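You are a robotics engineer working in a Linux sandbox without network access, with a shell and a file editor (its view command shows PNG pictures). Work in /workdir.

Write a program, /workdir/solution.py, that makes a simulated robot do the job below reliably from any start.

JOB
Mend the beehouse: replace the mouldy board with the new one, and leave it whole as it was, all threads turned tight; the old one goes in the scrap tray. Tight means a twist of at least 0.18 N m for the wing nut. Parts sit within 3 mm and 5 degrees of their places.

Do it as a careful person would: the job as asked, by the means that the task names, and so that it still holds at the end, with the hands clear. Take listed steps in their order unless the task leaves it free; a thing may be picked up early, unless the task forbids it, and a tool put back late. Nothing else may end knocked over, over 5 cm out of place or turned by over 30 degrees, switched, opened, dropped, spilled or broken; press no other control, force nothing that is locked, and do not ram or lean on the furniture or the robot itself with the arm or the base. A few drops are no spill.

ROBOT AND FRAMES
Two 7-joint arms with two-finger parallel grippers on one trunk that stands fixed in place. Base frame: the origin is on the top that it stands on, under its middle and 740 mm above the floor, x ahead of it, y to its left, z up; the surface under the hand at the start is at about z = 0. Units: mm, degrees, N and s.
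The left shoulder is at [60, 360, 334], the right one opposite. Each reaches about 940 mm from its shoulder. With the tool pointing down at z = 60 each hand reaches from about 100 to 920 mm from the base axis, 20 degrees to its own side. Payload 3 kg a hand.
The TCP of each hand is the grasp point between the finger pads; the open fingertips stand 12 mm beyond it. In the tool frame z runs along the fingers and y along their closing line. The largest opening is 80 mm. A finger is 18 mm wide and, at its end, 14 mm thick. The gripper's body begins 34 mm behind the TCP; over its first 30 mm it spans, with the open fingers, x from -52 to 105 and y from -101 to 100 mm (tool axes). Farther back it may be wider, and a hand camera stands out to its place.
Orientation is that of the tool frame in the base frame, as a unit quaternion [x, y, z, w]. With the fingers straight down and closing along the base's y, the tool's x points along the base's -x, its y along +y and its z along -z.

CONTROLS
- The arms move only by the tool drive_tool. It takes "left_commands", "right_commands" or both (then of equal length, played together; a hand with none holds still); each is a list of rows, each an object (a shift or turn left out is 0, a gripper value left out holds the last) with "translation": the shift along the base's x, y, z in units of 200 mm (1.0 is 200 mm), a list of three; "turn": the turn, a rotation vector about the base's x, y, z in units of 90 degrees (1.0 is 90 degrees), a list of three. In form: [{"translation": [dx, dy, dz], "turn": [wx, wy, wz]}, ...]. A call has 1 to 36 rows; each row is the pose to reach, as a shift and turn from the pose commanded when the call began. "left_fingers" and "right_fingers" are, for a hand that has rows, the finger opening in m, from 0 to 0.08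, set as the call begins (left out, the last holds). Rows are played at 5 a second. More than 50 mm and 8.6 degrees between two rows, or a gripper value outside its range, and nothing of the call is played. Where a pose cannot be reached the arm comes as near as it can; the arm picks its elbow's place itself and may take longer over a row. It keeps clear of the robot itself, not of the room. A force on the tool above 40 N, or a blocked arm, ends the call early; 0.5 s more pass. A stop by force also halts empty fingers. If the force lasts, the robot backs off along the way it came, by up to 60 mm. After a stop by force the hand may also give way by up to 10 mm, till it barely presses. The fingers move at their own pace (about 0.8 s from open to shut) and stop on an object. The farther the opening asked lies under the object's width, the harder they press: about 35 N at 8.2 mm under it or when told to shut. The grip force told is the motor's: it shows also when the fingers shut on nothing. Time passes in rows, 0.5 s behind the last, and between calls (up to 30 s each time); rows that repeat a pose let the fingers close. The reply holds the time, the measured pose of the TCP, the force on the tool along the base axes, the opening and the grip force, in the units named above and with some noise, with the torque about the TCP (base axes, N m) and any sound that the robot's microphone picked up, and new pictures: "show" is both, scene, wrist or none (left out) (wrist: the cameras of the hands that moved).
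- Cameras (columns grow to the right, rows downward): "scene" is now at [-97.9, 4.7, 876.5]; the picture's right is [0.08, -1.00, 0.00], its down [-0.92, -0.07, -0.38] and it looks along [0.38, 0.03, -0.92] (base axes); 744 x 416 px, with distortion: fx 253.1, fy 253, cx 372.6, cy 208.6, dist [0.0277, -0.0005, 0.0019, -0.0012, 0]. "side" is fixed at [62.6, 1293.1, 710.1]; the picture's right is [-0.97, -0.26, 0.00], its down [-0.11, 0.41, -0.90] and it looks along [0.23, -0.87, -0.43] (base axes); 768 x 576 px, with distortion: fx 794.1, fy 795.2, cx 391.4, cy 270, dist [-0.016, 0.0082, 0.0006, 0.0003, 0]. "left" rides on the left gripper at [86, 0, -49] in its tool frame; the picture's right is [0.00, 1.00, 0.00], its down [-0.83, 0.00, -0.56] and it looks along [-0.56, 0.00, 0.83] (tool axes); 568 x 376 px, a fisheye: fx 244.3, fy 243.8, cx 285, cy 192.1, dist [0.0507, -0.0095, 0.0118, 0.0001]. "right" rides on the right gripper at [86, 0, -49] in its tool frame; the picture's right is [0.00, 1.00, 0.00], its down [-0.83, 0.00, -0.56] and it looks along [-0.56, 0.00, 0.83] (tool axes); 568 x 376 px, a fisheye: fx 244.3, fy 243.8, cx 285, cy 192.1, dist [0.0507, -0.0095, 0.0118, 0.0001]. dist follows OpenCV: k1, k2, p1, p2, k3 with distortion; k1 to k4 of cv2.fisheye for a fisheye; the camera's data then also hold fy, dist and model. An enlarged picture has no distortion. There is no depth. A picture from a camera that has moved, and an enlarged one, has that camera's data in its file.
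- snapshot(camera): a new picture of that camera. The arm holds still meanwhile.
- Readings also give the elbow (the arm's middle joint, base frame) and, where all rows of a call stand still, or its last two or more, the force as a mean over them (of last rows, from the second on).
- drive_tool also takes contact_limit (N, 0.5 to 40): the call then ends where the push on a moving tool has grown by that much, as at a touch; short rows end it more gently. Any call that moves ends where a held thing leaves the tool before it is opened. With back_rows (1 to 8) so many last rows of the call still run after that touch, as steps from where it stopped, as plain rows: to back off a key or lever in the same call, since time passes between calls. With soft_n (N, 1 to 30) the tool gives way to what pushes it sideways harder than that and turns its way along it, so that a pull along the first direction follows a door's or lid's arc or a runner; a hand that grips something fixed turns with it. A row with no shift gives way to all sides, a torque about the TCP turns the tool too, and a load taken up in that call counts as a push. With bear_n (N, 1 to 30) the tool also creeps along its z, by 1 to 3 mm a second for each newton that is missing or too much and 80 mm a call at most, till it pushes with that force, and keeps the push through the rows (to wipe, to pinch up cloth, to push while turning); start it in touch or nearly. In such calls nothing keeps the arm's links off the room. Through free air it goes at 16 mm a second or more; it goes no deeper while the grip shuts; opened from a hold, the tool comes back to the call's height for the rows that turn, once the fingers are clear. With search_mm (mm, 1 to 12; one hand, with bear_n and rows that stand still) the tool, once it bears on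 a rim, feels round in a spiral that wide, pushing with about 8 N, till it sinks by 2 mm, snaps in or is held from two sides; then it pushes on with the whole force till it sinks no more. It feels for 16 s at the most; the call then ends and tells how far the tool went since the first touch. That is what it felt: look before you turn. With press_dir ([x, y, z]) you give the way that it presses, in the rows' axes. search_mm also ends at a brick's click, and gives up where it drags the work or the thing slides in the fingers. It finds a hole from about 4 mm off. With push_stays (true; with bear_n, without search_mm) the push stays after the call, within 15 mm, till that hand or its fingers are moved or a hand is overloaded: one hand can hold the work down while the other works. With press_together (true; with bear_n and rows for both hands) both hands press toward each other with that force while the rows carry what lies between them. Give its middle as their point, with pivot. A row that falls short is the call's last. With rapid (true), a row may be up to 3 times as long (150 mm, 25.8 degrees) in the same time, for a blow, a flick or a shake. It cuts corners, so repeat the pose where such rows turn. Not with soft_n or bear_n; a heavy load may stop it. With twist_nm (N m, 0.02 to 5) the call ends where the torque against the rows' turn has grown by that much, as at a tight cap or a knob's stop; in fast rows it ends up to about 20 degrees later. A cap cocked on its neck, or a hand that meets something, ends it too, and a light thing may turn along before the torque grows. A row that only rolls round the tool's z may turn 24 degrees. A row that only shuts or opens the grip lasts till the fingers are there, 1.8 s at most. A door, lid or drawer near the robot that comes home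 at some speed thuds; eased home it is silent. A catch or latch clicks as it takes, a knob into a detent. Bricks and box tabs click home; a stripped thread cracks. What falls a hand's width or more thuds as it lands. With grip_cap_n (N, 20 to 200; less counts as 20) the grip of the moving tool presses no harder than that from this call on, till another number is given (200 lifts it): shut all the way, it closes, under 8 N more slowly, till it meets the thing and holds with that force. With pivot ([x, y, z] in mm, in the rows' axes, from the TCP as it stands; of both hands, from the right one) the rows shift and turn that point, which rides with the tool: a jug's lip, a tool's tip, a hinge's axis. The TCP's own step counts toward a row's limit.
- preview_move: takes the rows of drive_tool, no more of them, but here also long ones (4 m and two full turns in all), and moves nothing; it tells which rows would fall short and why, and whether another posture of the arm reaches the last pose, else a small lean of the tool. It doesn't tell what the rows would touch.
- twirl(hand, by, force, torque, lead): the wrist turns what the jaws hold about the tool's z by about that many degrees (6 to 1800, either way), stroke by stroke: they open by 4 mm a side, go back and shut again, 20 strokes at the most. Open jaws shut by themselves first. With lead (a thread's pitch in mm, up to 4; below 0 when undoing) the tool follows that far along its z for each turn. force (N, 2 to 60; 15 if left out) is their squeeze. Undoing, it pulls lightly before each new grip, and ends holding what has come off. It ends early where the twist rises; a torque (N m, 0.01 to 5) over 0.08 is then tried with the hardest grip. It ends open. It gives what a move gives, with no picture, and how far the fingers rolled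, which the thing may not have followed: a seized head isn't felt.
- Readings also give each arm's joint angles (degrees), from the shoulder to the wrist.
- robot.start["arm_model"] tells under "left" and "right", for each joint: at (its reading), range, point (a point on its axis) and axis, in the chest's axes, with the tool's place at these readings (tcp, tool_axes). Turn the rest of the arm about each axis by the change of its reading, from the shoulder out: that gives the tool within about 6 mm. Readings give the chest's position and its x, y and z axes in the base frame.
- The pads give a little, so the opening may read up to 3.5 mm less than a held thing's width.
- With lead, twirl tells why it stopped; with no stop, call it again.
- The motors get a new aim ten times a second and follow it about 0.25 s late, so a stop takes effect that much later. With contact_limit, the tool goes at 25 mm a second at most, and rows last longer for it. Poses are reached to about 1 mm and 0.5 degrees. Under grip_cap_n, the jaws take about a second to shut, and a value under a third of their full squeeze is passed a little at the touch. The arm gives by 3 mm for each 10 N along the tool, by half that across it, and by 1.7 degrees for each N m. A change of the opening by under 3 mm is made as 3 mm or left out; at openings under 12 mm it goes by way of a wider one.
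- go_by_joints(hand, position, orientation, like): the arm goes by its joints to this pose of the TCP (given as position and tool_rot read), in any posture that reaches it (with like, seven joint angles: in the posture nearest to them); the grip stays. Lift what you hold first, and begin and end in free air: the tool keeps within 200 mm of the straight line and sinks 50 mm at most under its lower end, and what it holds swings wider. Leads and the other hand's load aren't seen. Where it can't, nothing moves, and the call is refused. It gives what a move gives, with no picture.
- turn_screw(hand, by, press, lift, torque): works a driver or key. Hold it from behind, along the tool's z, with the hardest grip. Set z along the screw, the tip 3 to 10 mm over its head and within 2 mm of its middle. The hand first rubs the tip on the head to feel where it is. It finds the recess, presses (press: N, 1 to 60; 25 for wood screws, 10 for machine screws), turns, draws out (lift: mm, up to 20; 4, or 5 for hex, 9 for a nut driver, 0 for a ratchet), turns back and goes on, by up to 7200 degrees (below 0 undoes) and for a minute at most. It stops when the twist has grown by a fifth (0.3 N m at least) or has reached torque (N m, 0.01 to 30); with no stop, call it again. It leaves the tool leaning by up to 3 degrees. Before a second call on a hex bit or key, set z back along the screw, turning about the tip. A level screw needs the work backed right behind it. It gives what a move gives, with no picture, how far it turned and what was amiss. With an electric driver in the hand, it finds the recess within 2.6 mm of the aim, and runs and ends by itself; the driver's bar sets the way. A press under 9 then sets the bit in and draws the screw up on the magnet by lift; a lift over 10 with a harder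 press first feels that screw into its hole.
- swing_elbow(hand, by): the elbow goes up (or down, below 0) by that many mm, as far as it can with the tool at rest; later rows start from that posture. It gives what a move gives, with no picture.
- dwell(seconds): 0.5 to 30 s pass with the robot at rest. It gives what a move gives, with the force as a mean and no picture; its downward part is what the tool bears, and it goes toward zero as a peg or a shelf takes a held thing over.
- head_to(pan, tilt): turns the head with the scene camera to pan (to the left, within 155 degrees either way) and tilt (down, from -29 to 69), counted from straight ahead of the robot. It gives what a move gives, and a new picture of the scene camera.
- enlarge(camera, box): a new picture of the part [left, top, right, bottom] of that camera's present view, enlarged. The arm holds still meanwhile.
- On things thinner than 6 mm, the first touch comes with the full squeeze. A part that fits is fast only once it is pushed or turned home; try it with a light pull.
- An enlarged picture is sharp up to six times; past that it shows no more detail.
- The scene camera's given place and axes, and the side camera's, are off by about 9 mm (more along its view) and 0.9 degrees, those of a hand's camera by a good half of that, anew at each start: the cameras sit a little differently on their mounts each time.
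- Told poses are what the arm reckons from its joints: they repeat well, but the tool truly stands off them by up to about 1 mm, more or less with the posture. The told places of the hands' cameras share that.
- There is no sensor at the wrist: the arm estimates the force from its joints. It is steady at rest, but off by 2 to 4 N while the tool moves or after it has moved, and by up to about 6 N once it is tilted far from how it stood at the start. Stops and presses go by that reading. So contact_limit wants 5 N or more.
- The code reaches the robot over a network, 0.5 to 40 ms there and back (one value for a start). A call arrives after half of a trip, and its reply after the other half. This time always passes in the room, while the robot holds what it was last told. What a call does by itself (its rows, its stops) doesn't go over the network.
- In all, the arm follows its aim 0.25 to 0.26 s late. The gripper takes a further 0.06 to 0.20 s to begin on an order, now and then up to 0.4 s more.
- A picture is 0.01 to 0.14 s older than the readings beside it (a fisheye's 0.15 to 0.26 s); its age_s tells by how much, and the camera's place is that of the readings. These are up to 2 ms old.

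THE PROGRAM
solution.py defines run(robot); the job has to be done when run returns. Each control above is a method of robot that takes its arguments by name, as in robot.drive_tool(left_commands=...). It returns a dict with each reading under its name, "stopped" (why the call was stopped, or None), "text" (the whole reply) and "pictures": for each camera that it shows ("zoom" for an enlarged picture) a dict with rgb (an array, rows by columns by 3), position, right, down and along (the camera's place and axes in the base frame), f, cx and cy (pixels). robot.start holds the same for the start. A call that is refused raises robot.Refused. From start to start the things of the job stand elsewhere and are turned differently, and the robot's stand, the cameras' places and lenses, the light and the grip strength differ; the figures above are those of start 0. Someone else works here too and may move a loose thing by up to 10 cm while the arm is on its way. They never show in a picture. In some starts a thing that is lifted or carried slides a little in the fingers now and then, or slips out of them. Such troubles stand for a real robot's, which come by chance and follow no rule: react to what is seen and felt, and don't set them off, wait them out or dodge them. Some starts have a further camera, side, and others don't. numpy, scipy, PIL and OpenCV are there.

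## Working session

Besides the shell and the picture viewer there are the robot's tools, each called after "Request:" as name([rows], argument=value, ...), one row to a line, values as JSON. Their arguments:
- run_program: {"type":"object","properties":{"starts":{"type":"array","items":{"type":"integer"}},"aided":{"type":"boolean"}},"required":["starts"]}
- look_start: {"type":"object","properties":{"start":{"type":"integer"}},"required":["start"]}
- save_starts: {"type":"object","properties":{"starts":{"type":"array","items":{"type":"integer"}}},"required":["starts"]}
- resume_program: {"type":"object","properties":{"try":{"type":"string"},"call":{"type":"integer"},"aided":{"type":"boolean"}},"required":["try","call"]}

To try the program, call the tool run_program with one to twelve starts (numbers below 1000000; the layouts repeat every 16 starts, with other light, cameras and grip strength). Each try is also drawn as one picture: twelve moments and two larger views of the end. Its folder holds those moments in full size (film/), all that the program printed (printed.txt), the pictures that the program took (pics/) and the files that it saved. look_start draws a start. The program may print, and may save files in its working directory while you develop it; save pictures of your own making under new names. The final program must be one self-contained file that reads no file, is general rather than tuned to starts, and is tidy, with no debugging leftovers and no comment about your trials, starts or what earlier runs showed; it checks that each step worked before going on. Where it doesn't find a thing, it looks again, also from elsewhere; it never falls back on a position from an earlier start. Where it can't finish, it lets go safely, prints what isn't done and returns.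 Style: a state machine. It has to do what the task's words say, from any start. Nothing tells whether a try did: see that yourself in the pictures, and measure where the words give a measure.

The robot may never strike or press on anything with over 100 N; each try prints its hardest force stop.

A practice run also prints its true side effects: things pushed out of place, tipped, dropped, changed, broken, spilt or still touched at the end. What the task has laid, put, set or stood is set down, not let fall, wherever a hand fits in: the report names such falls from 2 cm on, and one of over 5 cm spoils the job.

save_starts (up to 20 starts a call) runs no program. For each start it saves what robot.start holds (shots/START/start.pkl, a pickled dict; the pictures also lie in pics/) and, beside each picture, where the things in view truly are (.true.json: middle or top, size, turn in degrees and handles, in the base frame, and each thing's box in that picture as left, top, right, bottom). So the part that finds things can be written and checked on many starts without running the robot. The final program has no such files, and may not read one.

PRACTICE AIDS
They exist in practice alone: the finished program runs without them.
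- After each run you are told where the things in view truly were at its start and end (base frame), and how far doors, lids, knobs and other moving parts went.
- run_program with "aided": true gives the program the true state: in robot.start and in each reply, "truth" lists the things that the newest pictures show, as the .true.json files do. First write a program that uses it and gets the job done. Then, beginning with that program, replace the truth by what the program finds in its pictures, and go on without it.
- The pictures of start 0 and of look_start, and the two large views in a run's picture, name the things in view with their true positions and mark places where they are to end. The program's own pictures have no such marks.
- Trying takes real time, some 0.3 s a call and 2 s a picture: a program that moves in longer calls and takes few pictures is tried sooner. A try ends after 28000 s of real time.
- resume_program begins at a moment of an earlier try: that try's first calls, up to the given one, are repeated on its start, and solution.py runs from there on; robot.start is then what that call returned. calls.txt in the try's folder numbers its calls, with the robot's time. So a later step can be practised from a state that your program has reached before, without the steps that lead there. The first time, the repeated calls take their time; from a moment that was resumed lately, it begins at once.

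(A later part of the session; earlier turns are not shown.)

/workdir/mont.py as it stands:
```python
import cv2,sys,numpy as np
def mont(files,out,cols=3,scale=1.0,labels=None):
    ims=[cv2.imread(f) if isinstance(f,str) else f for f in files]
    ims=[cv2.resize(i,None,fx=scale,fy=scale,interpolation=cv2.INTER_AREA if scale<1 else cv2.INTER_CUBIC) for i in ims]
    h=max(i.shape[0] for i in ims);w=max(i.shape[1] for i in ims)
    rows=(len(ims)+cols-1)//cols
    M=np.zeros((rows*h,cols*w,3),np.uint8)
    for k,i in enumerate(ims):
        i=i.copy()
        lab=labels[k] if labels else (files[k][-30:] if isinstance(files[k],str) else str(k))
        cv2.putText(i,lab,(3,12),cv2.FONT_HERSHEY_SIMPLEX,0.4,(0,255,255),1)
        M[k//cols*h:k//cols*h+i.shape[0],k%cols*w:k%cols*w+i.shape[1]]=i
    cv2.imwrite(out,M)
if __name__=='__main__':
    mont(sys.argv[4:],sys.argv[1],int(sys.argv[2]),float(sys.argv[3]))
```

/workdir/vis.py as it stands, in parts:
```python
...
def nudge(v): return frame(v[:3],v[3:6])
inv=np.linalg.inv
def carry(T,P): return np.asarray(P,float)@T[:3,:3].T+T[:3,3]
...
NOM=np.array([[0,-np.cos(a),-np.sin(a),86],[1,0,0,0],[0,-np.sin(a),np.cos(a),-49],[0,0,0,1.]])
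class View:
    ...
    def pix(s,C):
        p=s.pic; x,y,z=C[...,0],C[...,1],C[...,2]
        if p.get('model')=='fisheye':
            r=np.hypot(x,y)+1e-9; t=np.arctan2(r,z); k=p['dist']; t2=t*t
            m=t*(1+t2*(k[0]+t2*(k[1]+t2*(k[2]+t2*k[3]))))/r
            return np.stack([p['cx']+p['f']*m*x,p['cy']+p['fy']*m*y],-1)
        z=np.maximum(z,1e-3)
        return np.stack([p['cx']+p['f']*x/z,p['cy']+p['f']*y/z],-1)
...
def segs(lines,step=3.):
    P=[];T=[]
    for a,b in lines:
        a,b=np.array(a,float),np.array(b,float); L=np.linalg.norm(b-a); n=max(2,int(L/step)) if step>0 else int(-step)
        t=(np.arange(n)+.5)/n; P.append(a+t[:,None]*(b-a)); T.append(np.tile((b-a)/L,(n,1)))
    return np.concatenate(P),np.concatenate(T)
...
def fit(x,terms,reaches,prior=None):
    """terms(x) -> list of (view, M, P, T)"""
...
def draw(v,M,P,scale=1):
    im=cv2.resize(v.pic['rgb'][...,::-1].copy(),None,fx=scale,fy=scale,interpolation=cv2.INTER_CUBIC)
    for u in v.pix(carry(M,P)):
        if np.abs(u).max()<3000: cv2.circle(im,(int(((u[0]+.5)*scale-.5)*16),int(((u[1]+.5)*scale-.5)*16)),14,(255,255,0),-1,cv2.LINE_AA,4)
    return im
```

View /workdir/v/a.png

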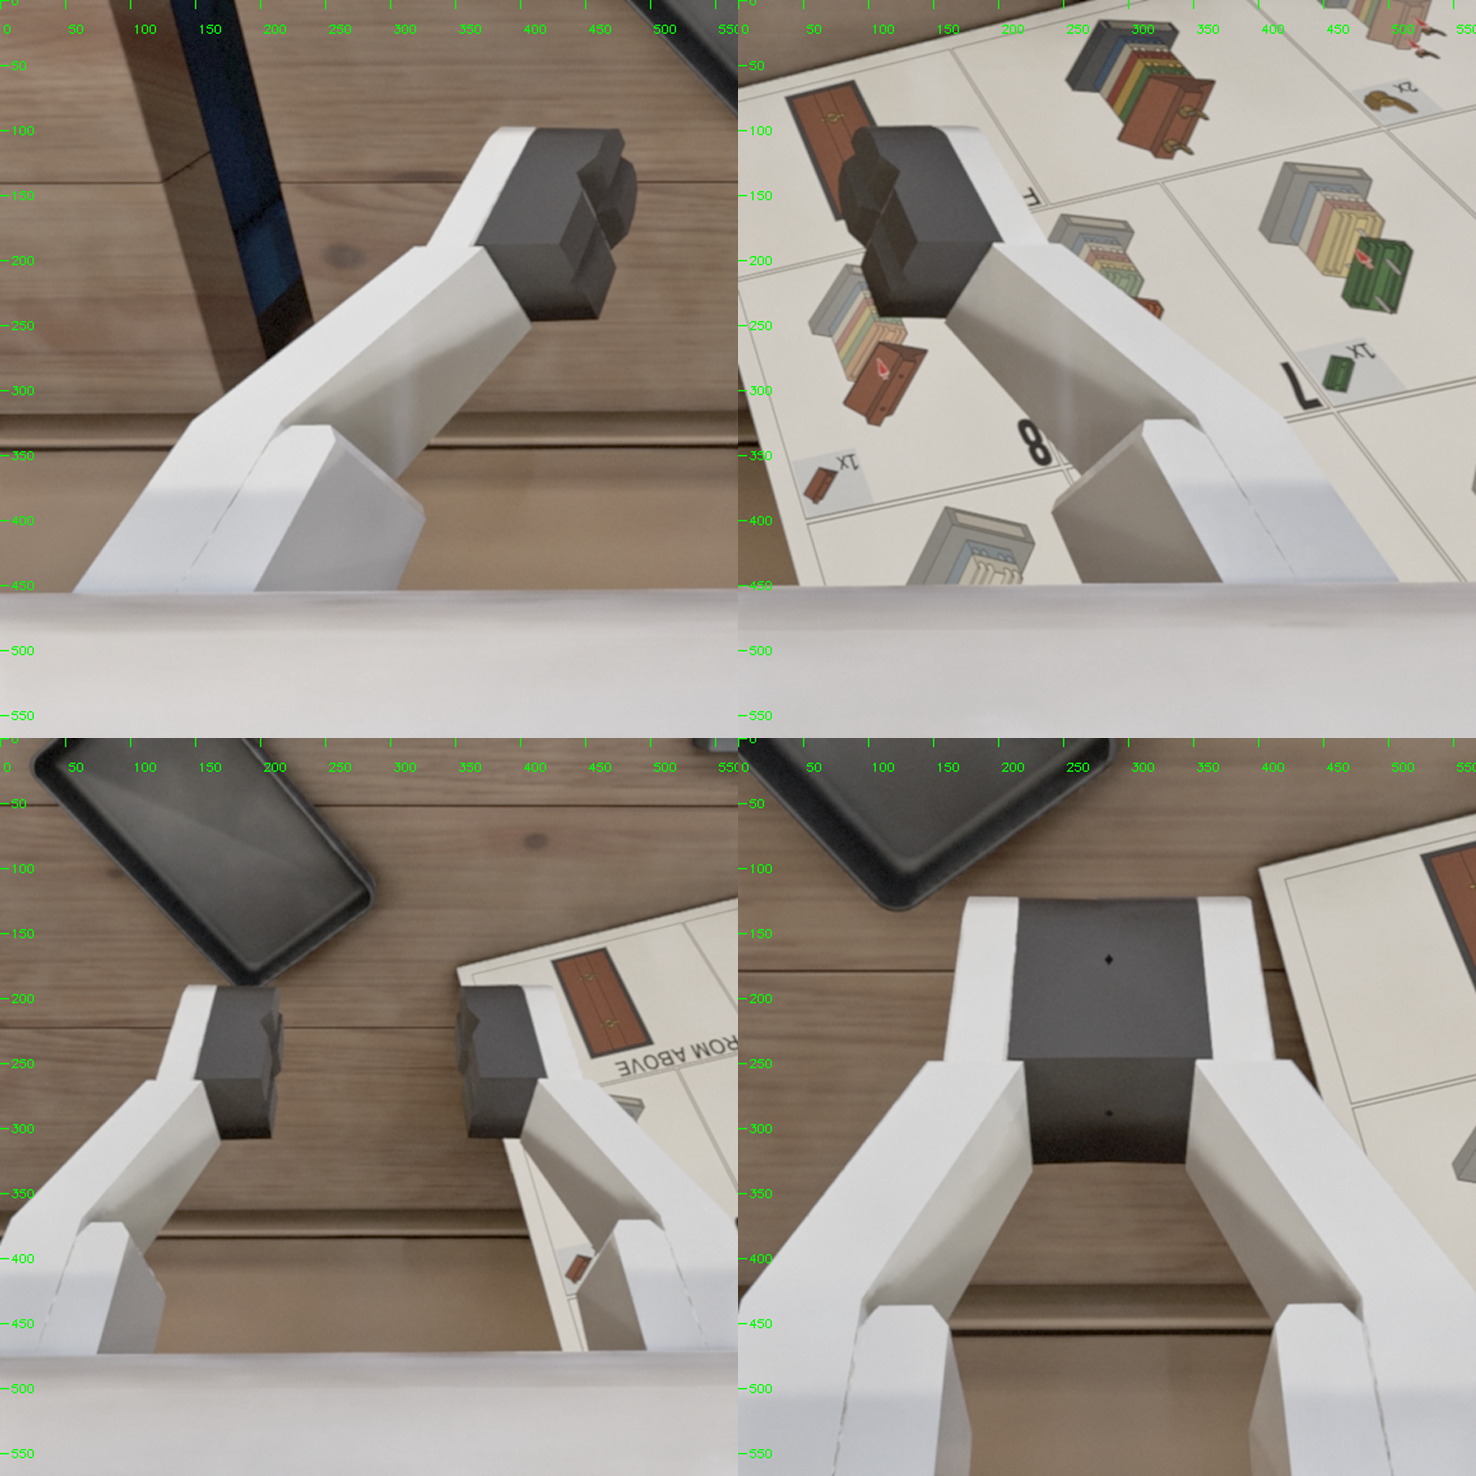

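```bash
cd /workdir; cat > t2.py <<'E'
from vis import *
import pickle
from mont import mont
np.set_printoptions(precision=2,suppress=True,linewidth=170)
cal=pickle.load(open('cal.pkl','rb'))
def fviews(st):
    c,data=pickle.load(open(f'runs/008_start{st}/data.pkl','rb'))
    return [View(d['pic'],d['p'],d['gap']) for d in data if d['tag']=='fingers' and d['side']=='right' and 'model' not in d['pic']]
V=fviews(9)[1:]
obs={'A':[(535,128),(935,127),(1019,898),(1198,898)],'B':[(474,243),(1001,242),(1008,1059),(1213,1059)],'C':[(484,246),(992,243),(1023,1061),(1198,1060)],
'D':[(530,322),(947,319),(1032,1163),(1186,1162)],'E':[(492,133),(982,132),(965,903),(1252,903)],'F':[(427,246),(1044,243),(944,1060),(1274,1060)],
'G':[(415,246),(1057,243),(930,1061),(1289,1060)],'H':[(191,421),(1287,417),(12,1218)],'I':[(73,593),(1402,583)],'J':[(398,478),(1082,476)],
'K':[(290,426),(1186,419),(880,1306),(1341,1304)],'K2':[(330,426),(1146,419),(932,1305),(1287,1304)],'L':[(254,593),(1223,583)],'Pt':[(620,129),(858,127),(1109,899)],'Pb':[(598,319),(873,317),(1109,1162)]}
M=inv(NOM@nudge(cal[9]))
for k,l in obs.items():
    def res(p):
        r=[]
        for j,(u,v) in enumerate(l):
            t=(u>738)+2*(v>738); uv=np.array([(u%738+.5)/1.3-.5,(v%738+.5)/1.3-.5]); s=-1 if (t==0 or (t>=2 and uv[0]<284)) else 1
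            r+=list(V[t].pix(carry(M,[p[0],s*(p[1]+V[t].gap/2),p[2]]))-uv)
        return r
    s=least_squares(res,[9,5,0]); print(k,s.x,np.abs(s.fun).max().round(1))
E
python3 t2.py
```

```text
A [9.55 8.22 8.45] 2.0
B [10.39  8.04 -7.05] 1.8
C [10.56  6.84 -7.29] 0.9
D [-5.42  6.7  -7.59] 1.1
E [10.51 12.94  7.13] 1.8
F [10.19 12.96 -7.06] 1.8
G [10.57 14.02 -7.3 ] 1.3
H [ 11.33  24.52 -23.38] 2.3
I [ 18.79  17.83 -35.79] 0.8
J [ 17.11   0.43 -29.22] 1.8
K [ 12.61  14.5  -24.14] 0.5
K2 [ 12.38  11.21 -24.04] 1.4
L [  7.28  13.28 -33.5 ] 0.2
Pt [ 5.16  0.12 11.63] 0.9
Pb [-9.76  0.06 -5.47] 2.2
```

```bash
cd /workdir; cat > t3.py <<'E'
from vis import *
import pickle
from mont import mont
np.set_printoptions(precision=2,suppress=True,linewidth=170)
cal=pickle.load(open('cal.pkl','rb'))
def fviews(st,side='right'):
    c,data=pickle.load(open(f'runs/008_start{st}/data.pkl','rb'))
    return [View(d['pic'],d['p'],d['gap']) for d in data if d['tag']=='fingers' and d['side']==side and 'model' not in d['pic']]
S0=np.array([[(10.3,8.1,6),(10.3,8.05,-6.3)],[(10.4,12.95,6),(10.2,12.95,-6.3)],[(10.6,14.5,-8),(11.3,24.1,-22.7)],[(11.4,24.6,-24.3),(11.8,24.6,-31)],
 [(10,6.83,-7.3),(-4.5,6.7,-7.6)],[(-5.5,7.3,-8.5),(-6,13,-17.5)],[(-9.7,1.5,-5.5),(-9.7,6,-5.5)],[(8,2,10.2),(8,11,10.2)]])
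def fing(S,gap):
    l=[]
    for s in(1,-1):
        for a,b in S: l.append(((a+[0,gap/2,0])*[1,s,1],(b+[0,gap/2,0])*[1,s,1]))
    return segs(l,-10)
if __name__=='__main__':
    sts=list(cal); VV={s:fviews(s) for s in sts}
    def terms(x):
        S=S0+x[:48].reshape(8,2,3); m={}
        out=[]
        for i,s in enumerate(sts):
            M=inv(NOM@nudge(cal[s][:6]+x[48+6*i:54+6*i]))
            for v in VV[s]:
                if v.gap not in m: m[v.gap]=fing(S,v.gap)
                out.append((v,M,*m[v.gap]))
        return out
    x=np.zeros(48+36)
    x,e,g,sol=fit(x,terms,[6,4,3,2,2],lambda y:np.r_[y[:48]*.3,(y[48:].reshape(-1,6)*[5,5,5,20,20,20]).ravel()])
    S=S0+x[:48].reshape(8,2,3); print(S.reshape(8,6).round(2).tolist(),e,g); print(x[48:].reshape(-1,6))
    pickle.dump(S,open('fing.pkl','wb'))
    mont([draw(v,M,P) for v,M,P,T in terms(x)[15:21]],'v/a.png',3,0.9)
    for s in sts:
        for name,sel in(('wide',[0]),('two',[1,2]),('two+shut',[1,2,4])):
            x,e,g,sol=fit(cal[s][:6],lambda x:[(VV[s][k],inv(NOM@nudge(x)),*fing(S,VV[s][k].gap)) for k in sel],[4,3,2,2])
            D=NOM@nudge(x)@inv(NOM@nudge(cal[s][:6]))
            print(s,name,(x-cal[s][:6]),'at tcp',carry(D,[0,0,0]),'at 80',carry(D,[30,0,80])-[30,0,80],round(e,2),round(g,2))
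E
time python3 t3.py
```

```text
[[10.76, 8.1, 6.1, 10.86, 8.06, -6.16], [12.45, 12.56, 6.0, 5.78, 9.75, 391.76], [10.93, 14.21, -7.55, 12.35, 22.73, -22.47], [10.53, 25.13, -24.36, 10.65, 25.03, -31.08], [10.01, 6.71, -7.53, -4.48, 6.7, -7.55], [-6.48, 7.25, -8.61, -7.28, 12.54, -17.78], [-6.29, 1.43, -7.06, -6.35, 5.94, -7.16], [8.67, 1.94, 9.2, 9.61, 11.0, 8.72]] 0.210117651994004 0.5183333333333333
[[-0.37  0.25  0.08  0.08  0.09 -0.25]
 [-0.98  0.39  0.03  0.05  0.23  0.01]
 [-0.07 -0.09 -0.2   0.02  0.02 -0.07]
 [-0.26  0.12 -0.05 -0.05  0.04 -0.05]
 [-0.2  -0.25  0.03 -0.09  0.06 -0.25]
 [-0.21 -0.   -0.03  0.01  0.04 -0.07]]
4 wide [-0.23  0.5  -0.11  0.21  0.06 -0.22] at tcp [-0.16  0.02 -0.06] at 80 [ 0.13 -0.2  -0.17] 0.09 0.85
4 two [-0.28  0.09  0.16 -0.02  0.06 -0.22] at tcp [-0.18 -0.03  0.05] at 80 [-0.21 -0.26  0.07] 0.1 0.39
4 two+shut [-0.32  0.17  0.12  0.03  0.07 -0.24] at tcp [-0.17 -0.05  0.06] at 80 [-0.12 -0.28  0.04] 0.14 0.49
5 wide [-1.92  0.55 -0.2   0.12  0.66 -0.22] at tcp [-0.29 -0.73 -0.26] at 80 [-0.11 -0.43 -0.32] 0.18 0.88
5 two [-1.22  0.43  0.    0.08  0.33 -0.04] at tcp [-0.31 -0.68 -0.09] at 80 [-0.19 -0.44 -0.14] 0.13 0.36
5 two+shut [-0.87  0.54 -0.03  0.15  0.18  0.05] at tcp [-0.31 -0.63 -0.08] at 80 [-0.1  -0.42 -0.16] 0.16 0.48
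9 wide [-1.13  0.4  -0.59  0.29  0.51 -0.3 ] at tcp [ 0.26 -0.11 -0.28] at 80 [ 0.67 -0.04 -0.43] 0.25 0.82
9 two [-0.34 -0.22 -0.09 -0.08  0.15 -0.11] at tcp [ 0.17 -0.01 -0.07] at 80 [ 0.06 -0.02 -0.03] 0.2 0.41
9 two+shut [-0.09 -0.04 -0.22  0.06  0.04 -0.07] at tcp [ 0.21  0.02 -0.07] at 80 [ 0.29 -0.04 -0.1 ] 0.21 0.51
11 wide [-0.07  0.01  0.06 -0.19 -0.03 -0.01] at tcp [-0.17 -0.1  -0.22] at 80 [-0.43 -0.15 -0.12] 0.06 0.78
11 two [-0.3   0.    0.02 -0.13  0.04 -0.06] at tcp [-0.11 -0.19 -0.17] at 80 [-0.29 -0.23 -0.1 ] 0.15 0.34
11 two+shut [-0.24 -0.02  0.04 -0.15  0.01 -0.05] at tcp [-0.11 -0.18 -0.16] at 80 [-0.32 -0.23 -0.09] 0.14 0.46
13 wide [ 0.34  0.03 -0.17  0.04 -0.15 -0.14] at tcp [ 0.11  0.19 -0.09] at 80 [ 0.17 -0.11 -0.11] 0.08 0.86
13 two [-0.17 -0.46  0.11 -0.22  0.05 -0.23] at tcp [0.11 0.07 0.03] at 80 [-0.19 -0.17  0.14] 0.2 0.42
13 two+shut [-0.16 -0.35  0.07 -0.15  0.04 -0.24] at tcp [0.11 0.07 0.04] at 80 [-0.1  -0.19  0.12] 0.15 0.53
14 wide [-1.    0.11 -0.17  0.01  0.41 -0.26] at tcp [ 0.02 -0.15 -0.19] at 80 [ 0.03 -0.11 -0.19] 0.19 0.83
14 two [-0.53 -0.18  0.05 -0.1   0.18 -0.14] at tcp [ 0.03 -0.14 -0.01] at 80 [-0.12 -0.15  0.04] 0.18 0.41
14 two+shut [-0.17  0.07 -0.07  0.06  0.02 -0.06] at tcp [ 0.04 -0.09 -0.01] at 80 [ 0.12 -0.15 -0.04] 0.18 0.5
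real	0m37.936s
user	0m42.316s
sys	0m1.168s
```

View /workdir/v/a.png

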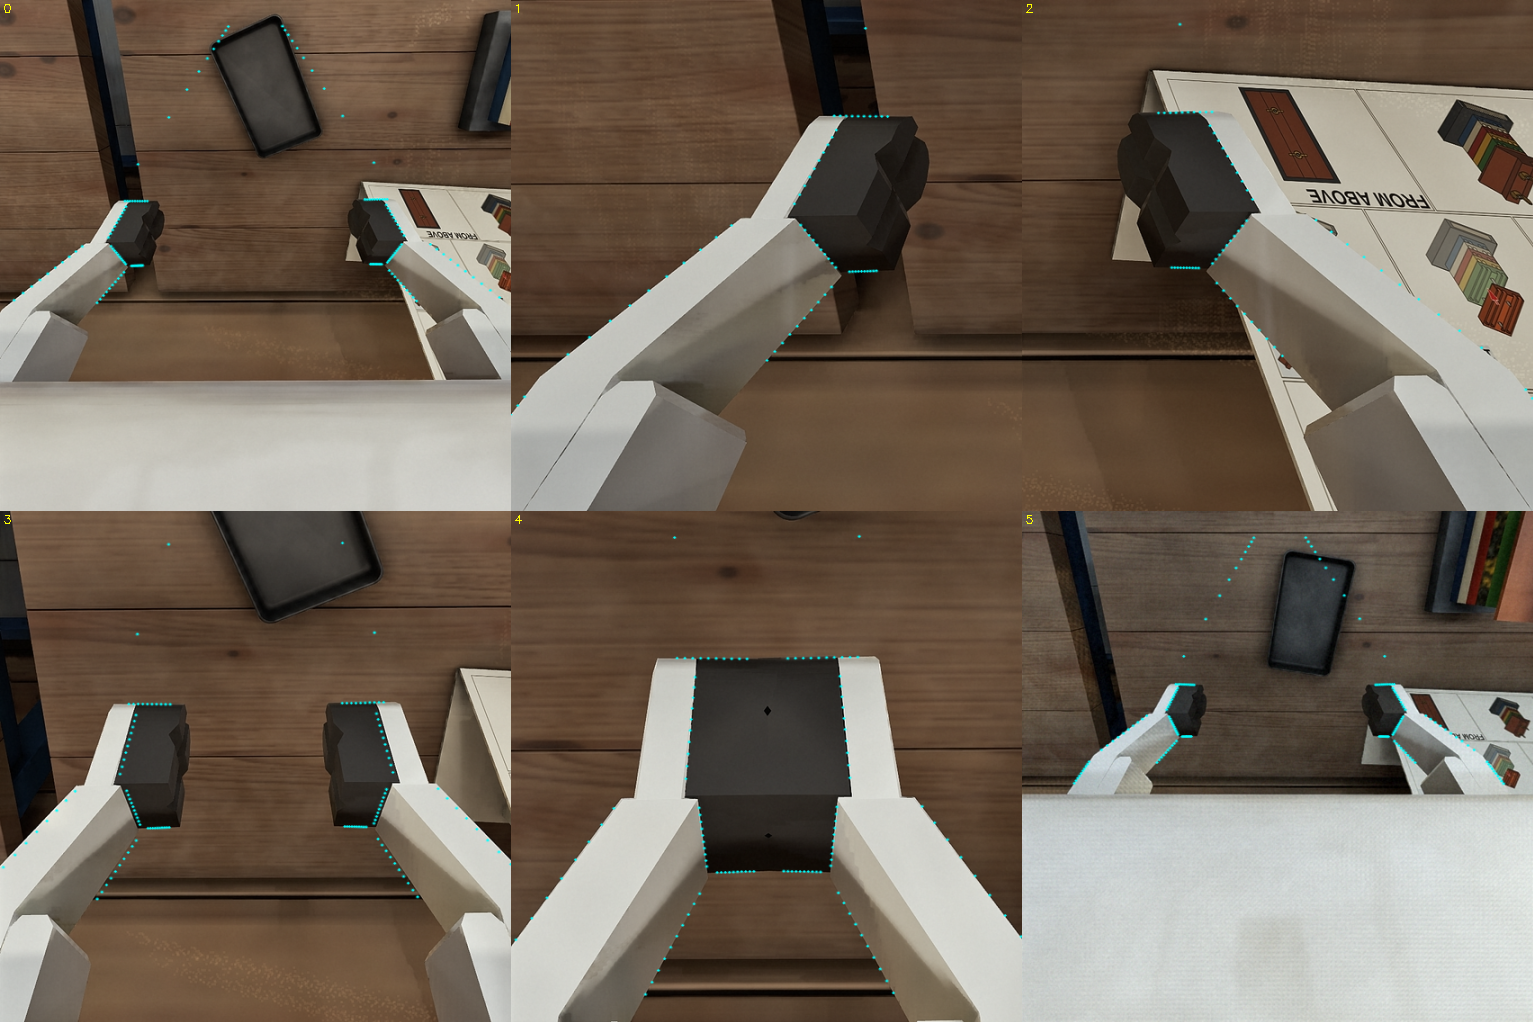

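```bash
cd /workdir && ls && cat dev.py && cat vis.py
```

```text
__pycache__
cal.pkl
dev.py
fing.pkl
mont.py
pics
runs
shots
solution.py
start0
sumry.py
t1.py
t2.py
t3.py
v
vis.py
import numpy as np, cv2, pickle, os, time
from scipy.spatial.transform import Rotation as R
np.set_printoptions(precision=2,suppress=True,linewidth=160)
DOWN = R.from_quat([0,1,0,0])
def rot(yaw,pitch=0):
    return R.from_euler('z',yaw,degrees=True)*DOWN*R.from_euler('y',pitch,degrees=True)
KEYS=('t:','left_','right_','chest','head')
class H:
    def __init__(s, robot, side):
        s.r=robot; s.side=side; s.take(robot.start,False)
    def take(s,o,pr=True,tag=''):
        s.o=o
        s.p=np.array(o[s.side+'_position'],float); s.R=R.from_quat(o[s.side+'_tool_rot'])
        s.q=np.array(o[s.side+'_joint angles'])
        if pr:
            e=(s.R*DOWN.inv()).as_euler('ZYX',degrees=True)
            print(tag,o['t'],s.side[0],s.p,e,'F',o[s.side+'_contact_force'],'T',o[s.side+'_torque'],'gap',o[s.side+'_finger_gap'],o[s.side+'_grip_force'],'q',s.q.round(0),'|',' / '.join(l for l in o['text'].split('\n') if not l.startswith(KEYS) and 'joints allow' not in l))
        return o
    def go(s,p=None,Rt=None,step=40,astep=8,grip=None,hold=0,tag='',**kw):
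        p=s.p if p is None else np.array(p,float)
        d=p-s.p; w=np.zeros(3) if Rt is None else (Rt*s.R.inv()).as_rotvec(degrees=True)
        return s.by(d,w,step,astep,grip,hold,tag,**kw)
    def by(s,d=(0,0,0),w=(0,0,0),step=40,astep=8,grip=None,hold=0,tag='',**kw):
        d=np.array(d,float);w=np.array(w,float)
        n=int(max(1,np.ceil(np.linalg.norm(d)/step),np.ceil(np.linalg.norm(w)/astep)))
        rows=[{'translation':list(d*k/n/200),'turn':list(w*k/n/90)} for k in list(range(1,n+1))+[n]*hold]
        if grip is not None: kw[s.side+'_fingers']=grip/1000
        return s.take(s.r.drive_tool(**{s.side+'_commands':rows},**kw),tag=tag)
    def zoom(s,p,r,cam=None):
        return zoom(s.r,cam or s.side,p,r,s)
def proj(c,p):
    d=np.array(p,float)-c['position']; x,y,z=d@c['right'],d@c['down'],d@c['along']
    if c.get('model')=='fisheye':
        rr=np.hypot(x,y); th=np.arctan2(rr,z); k=c['dist']; td=th*(1+k[0]*th**2+k[1]*th**4+k[2]*th**6+k[3]*th**8)
        return c['cx']+c['f']*td*x/rr, c['cy']+c['fy']*td*y/rr, np.linalg.norm(d)
    return c['cx']+c['f']*x/z,c['cy']+c['f']*y/z,z
def zoom(robot,cam,p,r,h=None):
    c=robot.snapshot(camera=cam)['pictures'][cam]
    u,v,z=proj(c,p); k=r*c['f']/z; Hh,W=c['rgb'].shape[:2]
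    return robot.enlarge(camera=cam,box=[int(max(0,u-k)),int(max(0,v-k)),int(min(W,u+k)),int(min(Hh,v+k))])
def truth(o,*names):
    for t in o.get('truth',[]):
        if any(n in t['name'] for n in names): print('   TRUTH',t['name'],t.get('centre',t.get('top')),'yaw',t['yaw'],'tilt',t.get('tilt'))
import numpy as np, cv2
from scipy.optimize import least_squares
from scipy.spatial.transform import Rotation

def frame(p=(0,0,0), turn=(0,0,0)):
    T=np.eye(4); T[:3,:3]=Rotation.from_rotvec(turn,degrees=True).as_matrix(); T[:3,3]=p; return T
def flat(x,y,z,yaw): return frame((x,y,z),(0,0,yaw))
def nudge(v): return frame(v[:3],v[3:6])
inv=np.linalg.inv
def carry(T,P): return np.asarray(P,float)@T[:3,:3].T+T[:3,3]
a=np.radians(34.2)
NOM=np.array([[0,-np.cos(a),-np.sin(a),86],[1,0,0,0],[0,-np.sin(a),np.cos(a),-49],[0,0,0,1.]])
class View:
    def __init__(s,pic,tcp,gap):
        s.pic=pic; s.gap=gap
        s.img=cv2.GaussianBlur(np.sqrt(pic['rgb'].astype(np.float32)/255+.02),(0,0),.7)
        A=np.stack([pic['right'],pic['down'],pic['along']],1)
        s.tool=np.eye(4); s.tool[:3,:3]=Rotation.from_matrix(A@NOM[:3,:3].T).as_matrix(); s.tool[:3,3]=tcp
    def pix(s,C):
        p=s.pic; x,y,z=C[...,0],C[...,1],C[...,2]
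        if p.get('model')=='fisheye':
            r=np.hypot(x,y)+1e-9; t=np.arctan2(r,z); k=p['dist']; t2=t*t
            m=t*(1+t2*(k[0]+t2*(k[1]+t2*(k[2]+t2*k[3]))))/r
            return np.stack([p['cx']+p['f']*m*x,p['cy']+p['fy']*m*y],-1)
        z=np.maximum(z,1e-3)
        return np.stack([p['cx']+p['f']*x/z,p['cy']+p['f']*y/z],-1)
    def edges(s,M,P,T,reach):
        uv=s.pix(carry(M,P)); d=s.pix(carry(M,P+.1*T))-uv; d/=np.linalg.norm(d,axis=1)[:,None]+1e-9
        n=d[:,::-1]*[1,-1]
        o=np.arange(-reach-1,reach+1.01,.5)
        g=(uv[:,None,None]+o[None,:,None,None]*n[:,None,None]+np.array([-1.5,0,1.5])[None,None,:,None]*d[:,None,None]).astype(np.float32).reshape(len(P),-1,2)
        pr=cv2.remap(s.img,g[...,0],g[...,1],cv2.INTER_CUBIC,borderMode=cv2.BORDER_REPLICATE).reshape(len(P),len(o),3,3).mean(2)
        G=np.linalg.norm(pr[:,2:]-pr[:,:-2],axis=2); o=o[1:-1]
        pk=(G[:,1:-1]>=G[:,:-2])&(G[:,1:-1]>G[:,2:])
        sc=G[:,1:-1]*pk*np.exp(-.7*(o[1:-1]/reach)**2)
        k=sc.argmax(1)+1; i=np.arange(len(P))
        l,m,r=G[i,k-1],G[i,k],G[i,k+1]
        off=o[k]+.25*(l-r)/np.minimum(l-2*m+r,-1e-9)
        h,w=s.img.shape[:2]
        ok=(sc.max(1)>.012)&(uv[:,0]>3)&(uv[:,0]<w-4)&(uv[:,1]>3)&(uv[:,1]<h-4)
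        return uv+np.clip(off,-99,99)[:,None]*n,n,ok*np.minimum(1,m/.05)
def segs(lines,step=3.):
    P=[];T=[]
    for a,b in lines:
        a,b=np.array(a,float),np.array(b,float); L=np.linalg.norm(b-a); n=max(2,int(L/step)) if step>0 else int(-step)
        t=(np.arange(n)+.5)/n; P.append(a+t[:,None]*(b-a)); T.append(np.tile((b-a)/L,(n,1)))
    return np.concatenate(P),np.concatenate(T)
def ring(c,r,n=16):
    t=np.arange(n)*2*np.pi/n
    return np.array(c)+r*np.stack([np.cos(t),np.sin(t),0*t],1),np.stack([-np.sin(t),np.cos(t),0*t],1)
def join(*m): return np.concatenate([k[0] for k in m]),np.concatenate([k[1] for k in m])
def fit(x,terms,reaches,prior=None):
    """terms(x) -> list of (view, M, P, T)"""
    x=np.array(x,float)
    for reach in reaches:
        found=[v.edges(M,P,T,reach*getattr(v,'k',1)) for v,M,P,T in terms(x)]
        def res(y):
            r=[w*((v.pix(carry(M,P))-q)*n).sum(1) for (v,M,P,T),(q,n,w) in zip(terms(y),found)]
            return np.concatenate(r+([prior(y)] if prior else []))
        sol=least_squares(res,x,loss='cauchy',f_scale=max(.3,reach/6),max_nfev=12,diff_step=None,x_scale='jac'); x=sol.x
    w=np.concatenate([f[2] for f in found]); r=res(x)[:len(w)]
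    return x,np.median(np.abs(r[w>.5])),((np.abs(r)<.7*w)&(w>0)).mean(),sol
def draw(v,M,P,scale=1):
    im=cv2.resize(v.pic['rgb'][...,::-1].copy(),None,fx=scale,fy=scale,interpolation=cv2.INTER_CUBIC)
    for u in v.pix(carry(M,P)):
        if np.abs(u).max()<3000: cv2.circle(im,(int(((u[0]+.5)*scale-.5)*16),int(((u[1]+.5)*scale-.5)*16)),14,(255,255,0),-1,cv2.LINE_AA,4)
    return im
```

```bash
cd /workdir && cat t1.py && cat t3.py && cat solution.py && ls runs
```

```text
from vis import *
import pickle
from mont import mont
np.set_printoptions(precision=2,suppress=True,linewidth=170)
def roof(d):
    a,zs,e1,W,L=d
    l=[]
    for s in(1,-1):
        l+=[((-L,s*a,30),(L,s*a,30)),((s*L,-a,30),(s*L,a,30)),((-L,s*W,e1),(L,s*W,e1))]
        for t in(1,-1): l+=[((t*L,s*(a+4),zs+(e1-zs)*4/(W-a)),(t*L,s*W,e1))]
    return join(segs(l,-24),ring((45,0,43),1.5,12),ring((-45,0,43),1.5,12))
out={}
for st in(4,5,9,11,13,14):
    c,data=pickle.load(open(f'runs/008_start{st}/data.pkl','rb'))
    V=[View(d['pic'],d['p'],d['gap']) for d in data if d['tag']=='house' and 'model' not in d['pic']]
    d0=[10,20,3,46,88]
    def terms(x):
        m=roof(x[10:15] if len(x)>10 else d0); H=flat(c[0]+x[6],c[1]+x[7],118+x[8],x[9])
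        return [(v,inv(v.tool@NOM@nudge(x))@H,*m) for v in V]
    x,e,g,sol=fit(np.zeros(10),terms,[25,20,15,10,6],lambda y:y[6:10]*10)
    x,e,g,sol=fit(np.r_[x,d0],terms,[6,5,4,3,2,2],lambda y:np.r_[y[8]*10])
    print(st,x,e,g); out[st]=x
    if st==5: mont([draw(v,M,P) for v,M,P,T in terms(x)],'v/a.png',3,0.9)
pickle.dump(out,open('cal.pkl','wb'))
from vis import *
import pickle
from mont import mont
np.set_printoptions(precision=2,suppress=True,linewidth=170)
cal=pickle.load(open('cal.pkl','rb'))
def fviews(st,side='right'):
    c,data=pickle.load(open(f'runs/008_start{st}/data.pkl','rb'))
    return [View(d['pic'],d['p'],d['gap']) for d in data if d['tag']=='fingers' and d['side']==side and 'model' not in d['pic']]
S0=np.array([[(10.3,8.1,6),(10.3,8.05,-6.3)],[(10.4,12.95,6),(10.2,12.95,-6.3)],[(10.6,14.5,-8),(11.3,24.1,-22.7)],[(11.4,24.6,-24.3),(11.8,24.6,-31)],
 [(10,6.83,-7.3),(-4.5,6.7,-7.6)],[(-5.5,7.3,-8.5),(-6,13,-17.5)],[(-9.7,1.5,-5.5),(-9.7,6,-5.5)],[(8,2,10.2),(8,11,10.2)]])
def fing(S,gap):
    l=[]
    for s in(1,-1):
        for a,b in S: l.append(((a+[0,gap/2,0])*[1,s,1],(b+[0,gap/2,0])*[1,s,1]))
    return segs(l,-10)
if __name__=='__main__':
    sts=list(cal); VV={s:fviews(s) for s in sts}
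    def terms(x):
        S=S0+x[:48].reshape(8,2,3); m={}
        out=[]
        for i,s in enumerate(sts):
            M=inv(NOM@nudge(cal[s][:6]+x[48+6*i:54+6*i]))
            for v in VV[s]:
                if v.gap not in m: m[v.gap]=fing(S,v.gap)
                out.append((v,M,*m[v.gap]))
        return out
    x=np.zeros(48+36)
    x,e,g,sol=fit(x,terms,[6,4,3,2,2],lambda y:np.r_[y[:48]*.3,(y[48:].reshape(-1,6)*[5,5,5,20,20,20]).ravel()])
    S=S0+x[:48].reshape(8,2,3); print(S.reshape(8,6).round(2).tolist(),e,g); print(x[48:].reshape(-1,6))
    pickle.dump(S,open('fing.pkl','wb'))
    mont([draw(v,M,P) for v,M,P,T in terms(x)[15:21]],'v/a.png',3,0.9)
    for s in sts:
        for name,sel in(('wide',[0]),('two',[1,2]),('two+shut',[1,2,4])):
            x,e,g,sol=fit(cal[s][:6],lambda x:[(VV[s][k],inv(NOM@nudge(x)),*fing(S,VV[s][k].gap)) for k in sel],[4,3,2,2])
            D=NOM@nudge(x)@inv(NOM@nudge(cal[s][:6]))
            print(s,name,(x-cal[s][:6]),'at tcp',carry(D,[0,0,0]),'at 80',carry(D,[30,0,80])-[30,0,80],round(e,2),round(g,2))
import sys; sys.path.insert(0,'/workdir')
from dev import *
def run(robot):
    f=open('log.txt','w'); data=[]
    L=H(robot,'left'); A=H(robot,'right')
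    c=np.array([t for t in robot.start['truth'] if t['name']=='nest roof'][0]['centre'])*[1,1,0]
    def keep(tag,h,o):
        for k,p in o['pictures'].items():
            data.append(dict(tag=tag,side=h.side,pic=p,p=h.p,R=h.R.as_quat(),gap=h.o[h.side+'_finger_gap'],q=h.q,truth=o.get('truth')))
            Am=np.stack([p['right'],p['down'],p['along']],1)
            print(tag,h.side,h.p,h.R.inv().apply(p['position']-h.p),(h.R.inv()*R.from_matrix(Am)).as_euler('zyx',degrees=True),[k for k in o.keys()][:6],file=f)
    L.go([300,700,400],hold=2)
    keep('fingers',L,robot.enlarge(camera='left',box=[90,230,480,376]))
    A.go([250,0,430],rot(0),hold=2); keep('survey',A,robot.snapshot(camera='right'))
    keep('survey',A,robot.enlarge(camera='right',box=[100,0,468,250]))
    A.go([330,-200,300],rot(0,20),hold=2); keep('fingers',A,robot.snapshot(camera='right'))
    keep('fingers',A,robot.enlarge(camera='right',box=[90,230,480,376]))
    keep('fingers',A,robot.enlarge(camera='right',box=[85,235,225,375]))
    keep('fingers',A,robot.enlarge(camera='right',box=[345,235,485,375]))
    A.by(grip=30,hold=5)
    keep('fingers',A,robot.enlarge(camera='right',box=[165,220,405,376]))
    A.by(grip=0,hold=5)
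    keep('fingers',A,robot.enlarge(camera='right',box=[215,235,355,375]))
    for yaw,off,z in((0,[-20,0,230],0),(60,[10,20,280],0),(120,[-10,20,280],0),(180,[20,0,230],0),(90,[0,-40,200],0)):
        A.go(c+off,rot(yaw),hold=3,grip=80)
        keep('house',A,robot.snapshot(camera='right'))
        keep('house',A,robot.enlarge(camera='right',box=[150,20,420,290]))
    pickle.dump((c,data),open('data.pkl','wb'))
    print('\n'*40)
002_start0
003_start0
004_start0
005_start0
006_start12
006_start2
006_start6
006_start7
007_start0
008_start11
008_start13
008_start14
008_start4
008_start5
008_start9
```

View /workdir/start0/pics/000_scene.png

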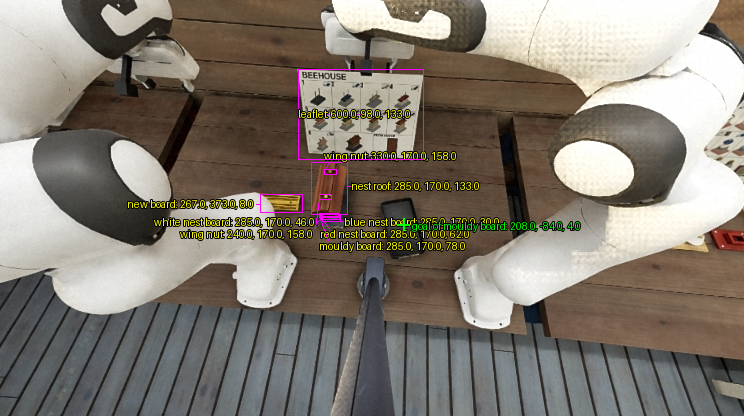

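View /workdir/start0/pics/000_side.png

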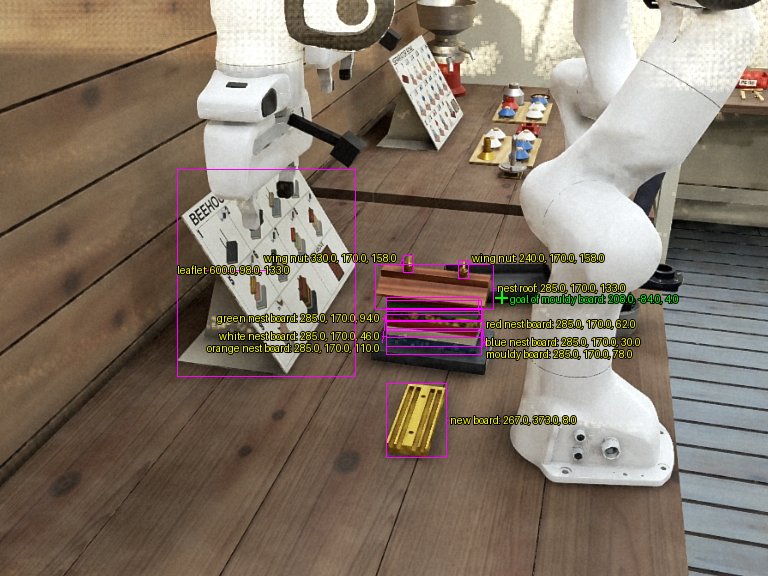

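```bash
cd /workdir && ls runs/008_start5 runs/008_start5/pics && cat mont.py && cat start0/pics/000_scene.true.json 2>/dev/null | head -50; ls shots/0 pics | head -30
```

```text
runs/008_start5:
calls.txt
data.pkl
film
film.png
log.txt
pics
printed.txt
solution.py

runs/008_start5/pics:
000_left.json
000_left.png
000_right.json
000_right.png
000_scene.json
000_scene.png
000_side.json
000_side.png
002_zoom.json
002_zoom.png
005_right.json
005_right.png
006_zoom.json
006_zoom.png
008_right.json
008_right.png
009_zoom.json
009_zoom.png
010_zoom.json
010_zoom.png
011_zoom.json
011_zoom.png
013_zoom.json
013_zoom.png
016_zoom.json
016_zoom.png
018_right.json
018_right.png
019_zoom.json
019_zoom.png
022_right.json
022_right.png
023_zoom.json
023_zoom.png
025_right.json
025_right.png
026_zoom.json
026_zoom.png
029_right.json
029_right.png
030_zoom.json
030_zoom.png
032_right.json
032_right.png
033_zoom.json
033_zoom.png
import cv2,sys,numpy as np
def mont(files,out,cols=3,scale=1.0,labels=None):
    ims=[cv2.imread(f) if isinstance(f,str) else f for f in files]
    ims=[cv2.resize(i,None,fx=scale,fy=scale,interpolation=cv2.INTER_AREA if scale<1 else cv2.INTER_CUBIC) for i in ims]
    h=max(i.shape[0] for i in ims);w=max(i.shape[1] for i in ims)
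    rows=(len(ims)+cols-1)//cols
    M=np.zeros((rows*h,cols*w,3),np.uint8)
    for k,i in enumerate(ims):
        i=i.copy()
        lab=labels[k] if labels else (files[k][-30:] if isinstance(files[k],str) else str(k))
        cv2.putText(i,lab,(3,12),cv2.FONT_HERSHEY_SIMPLEX,0.4,(0,255,255),1)
        M[k//cols*h:k//cols*h+i.shape[0],k%cols*w:k%cols*w+i.shape[1]]=i
    cv2.imwrite(out,M)
if __name__=='__main__':
    mont(sys.argv[4:],sys.argv[1],int(sys.argv[2]),float(sys.argv[3]))
pics:

shots/0:
pics
start.pkl
```

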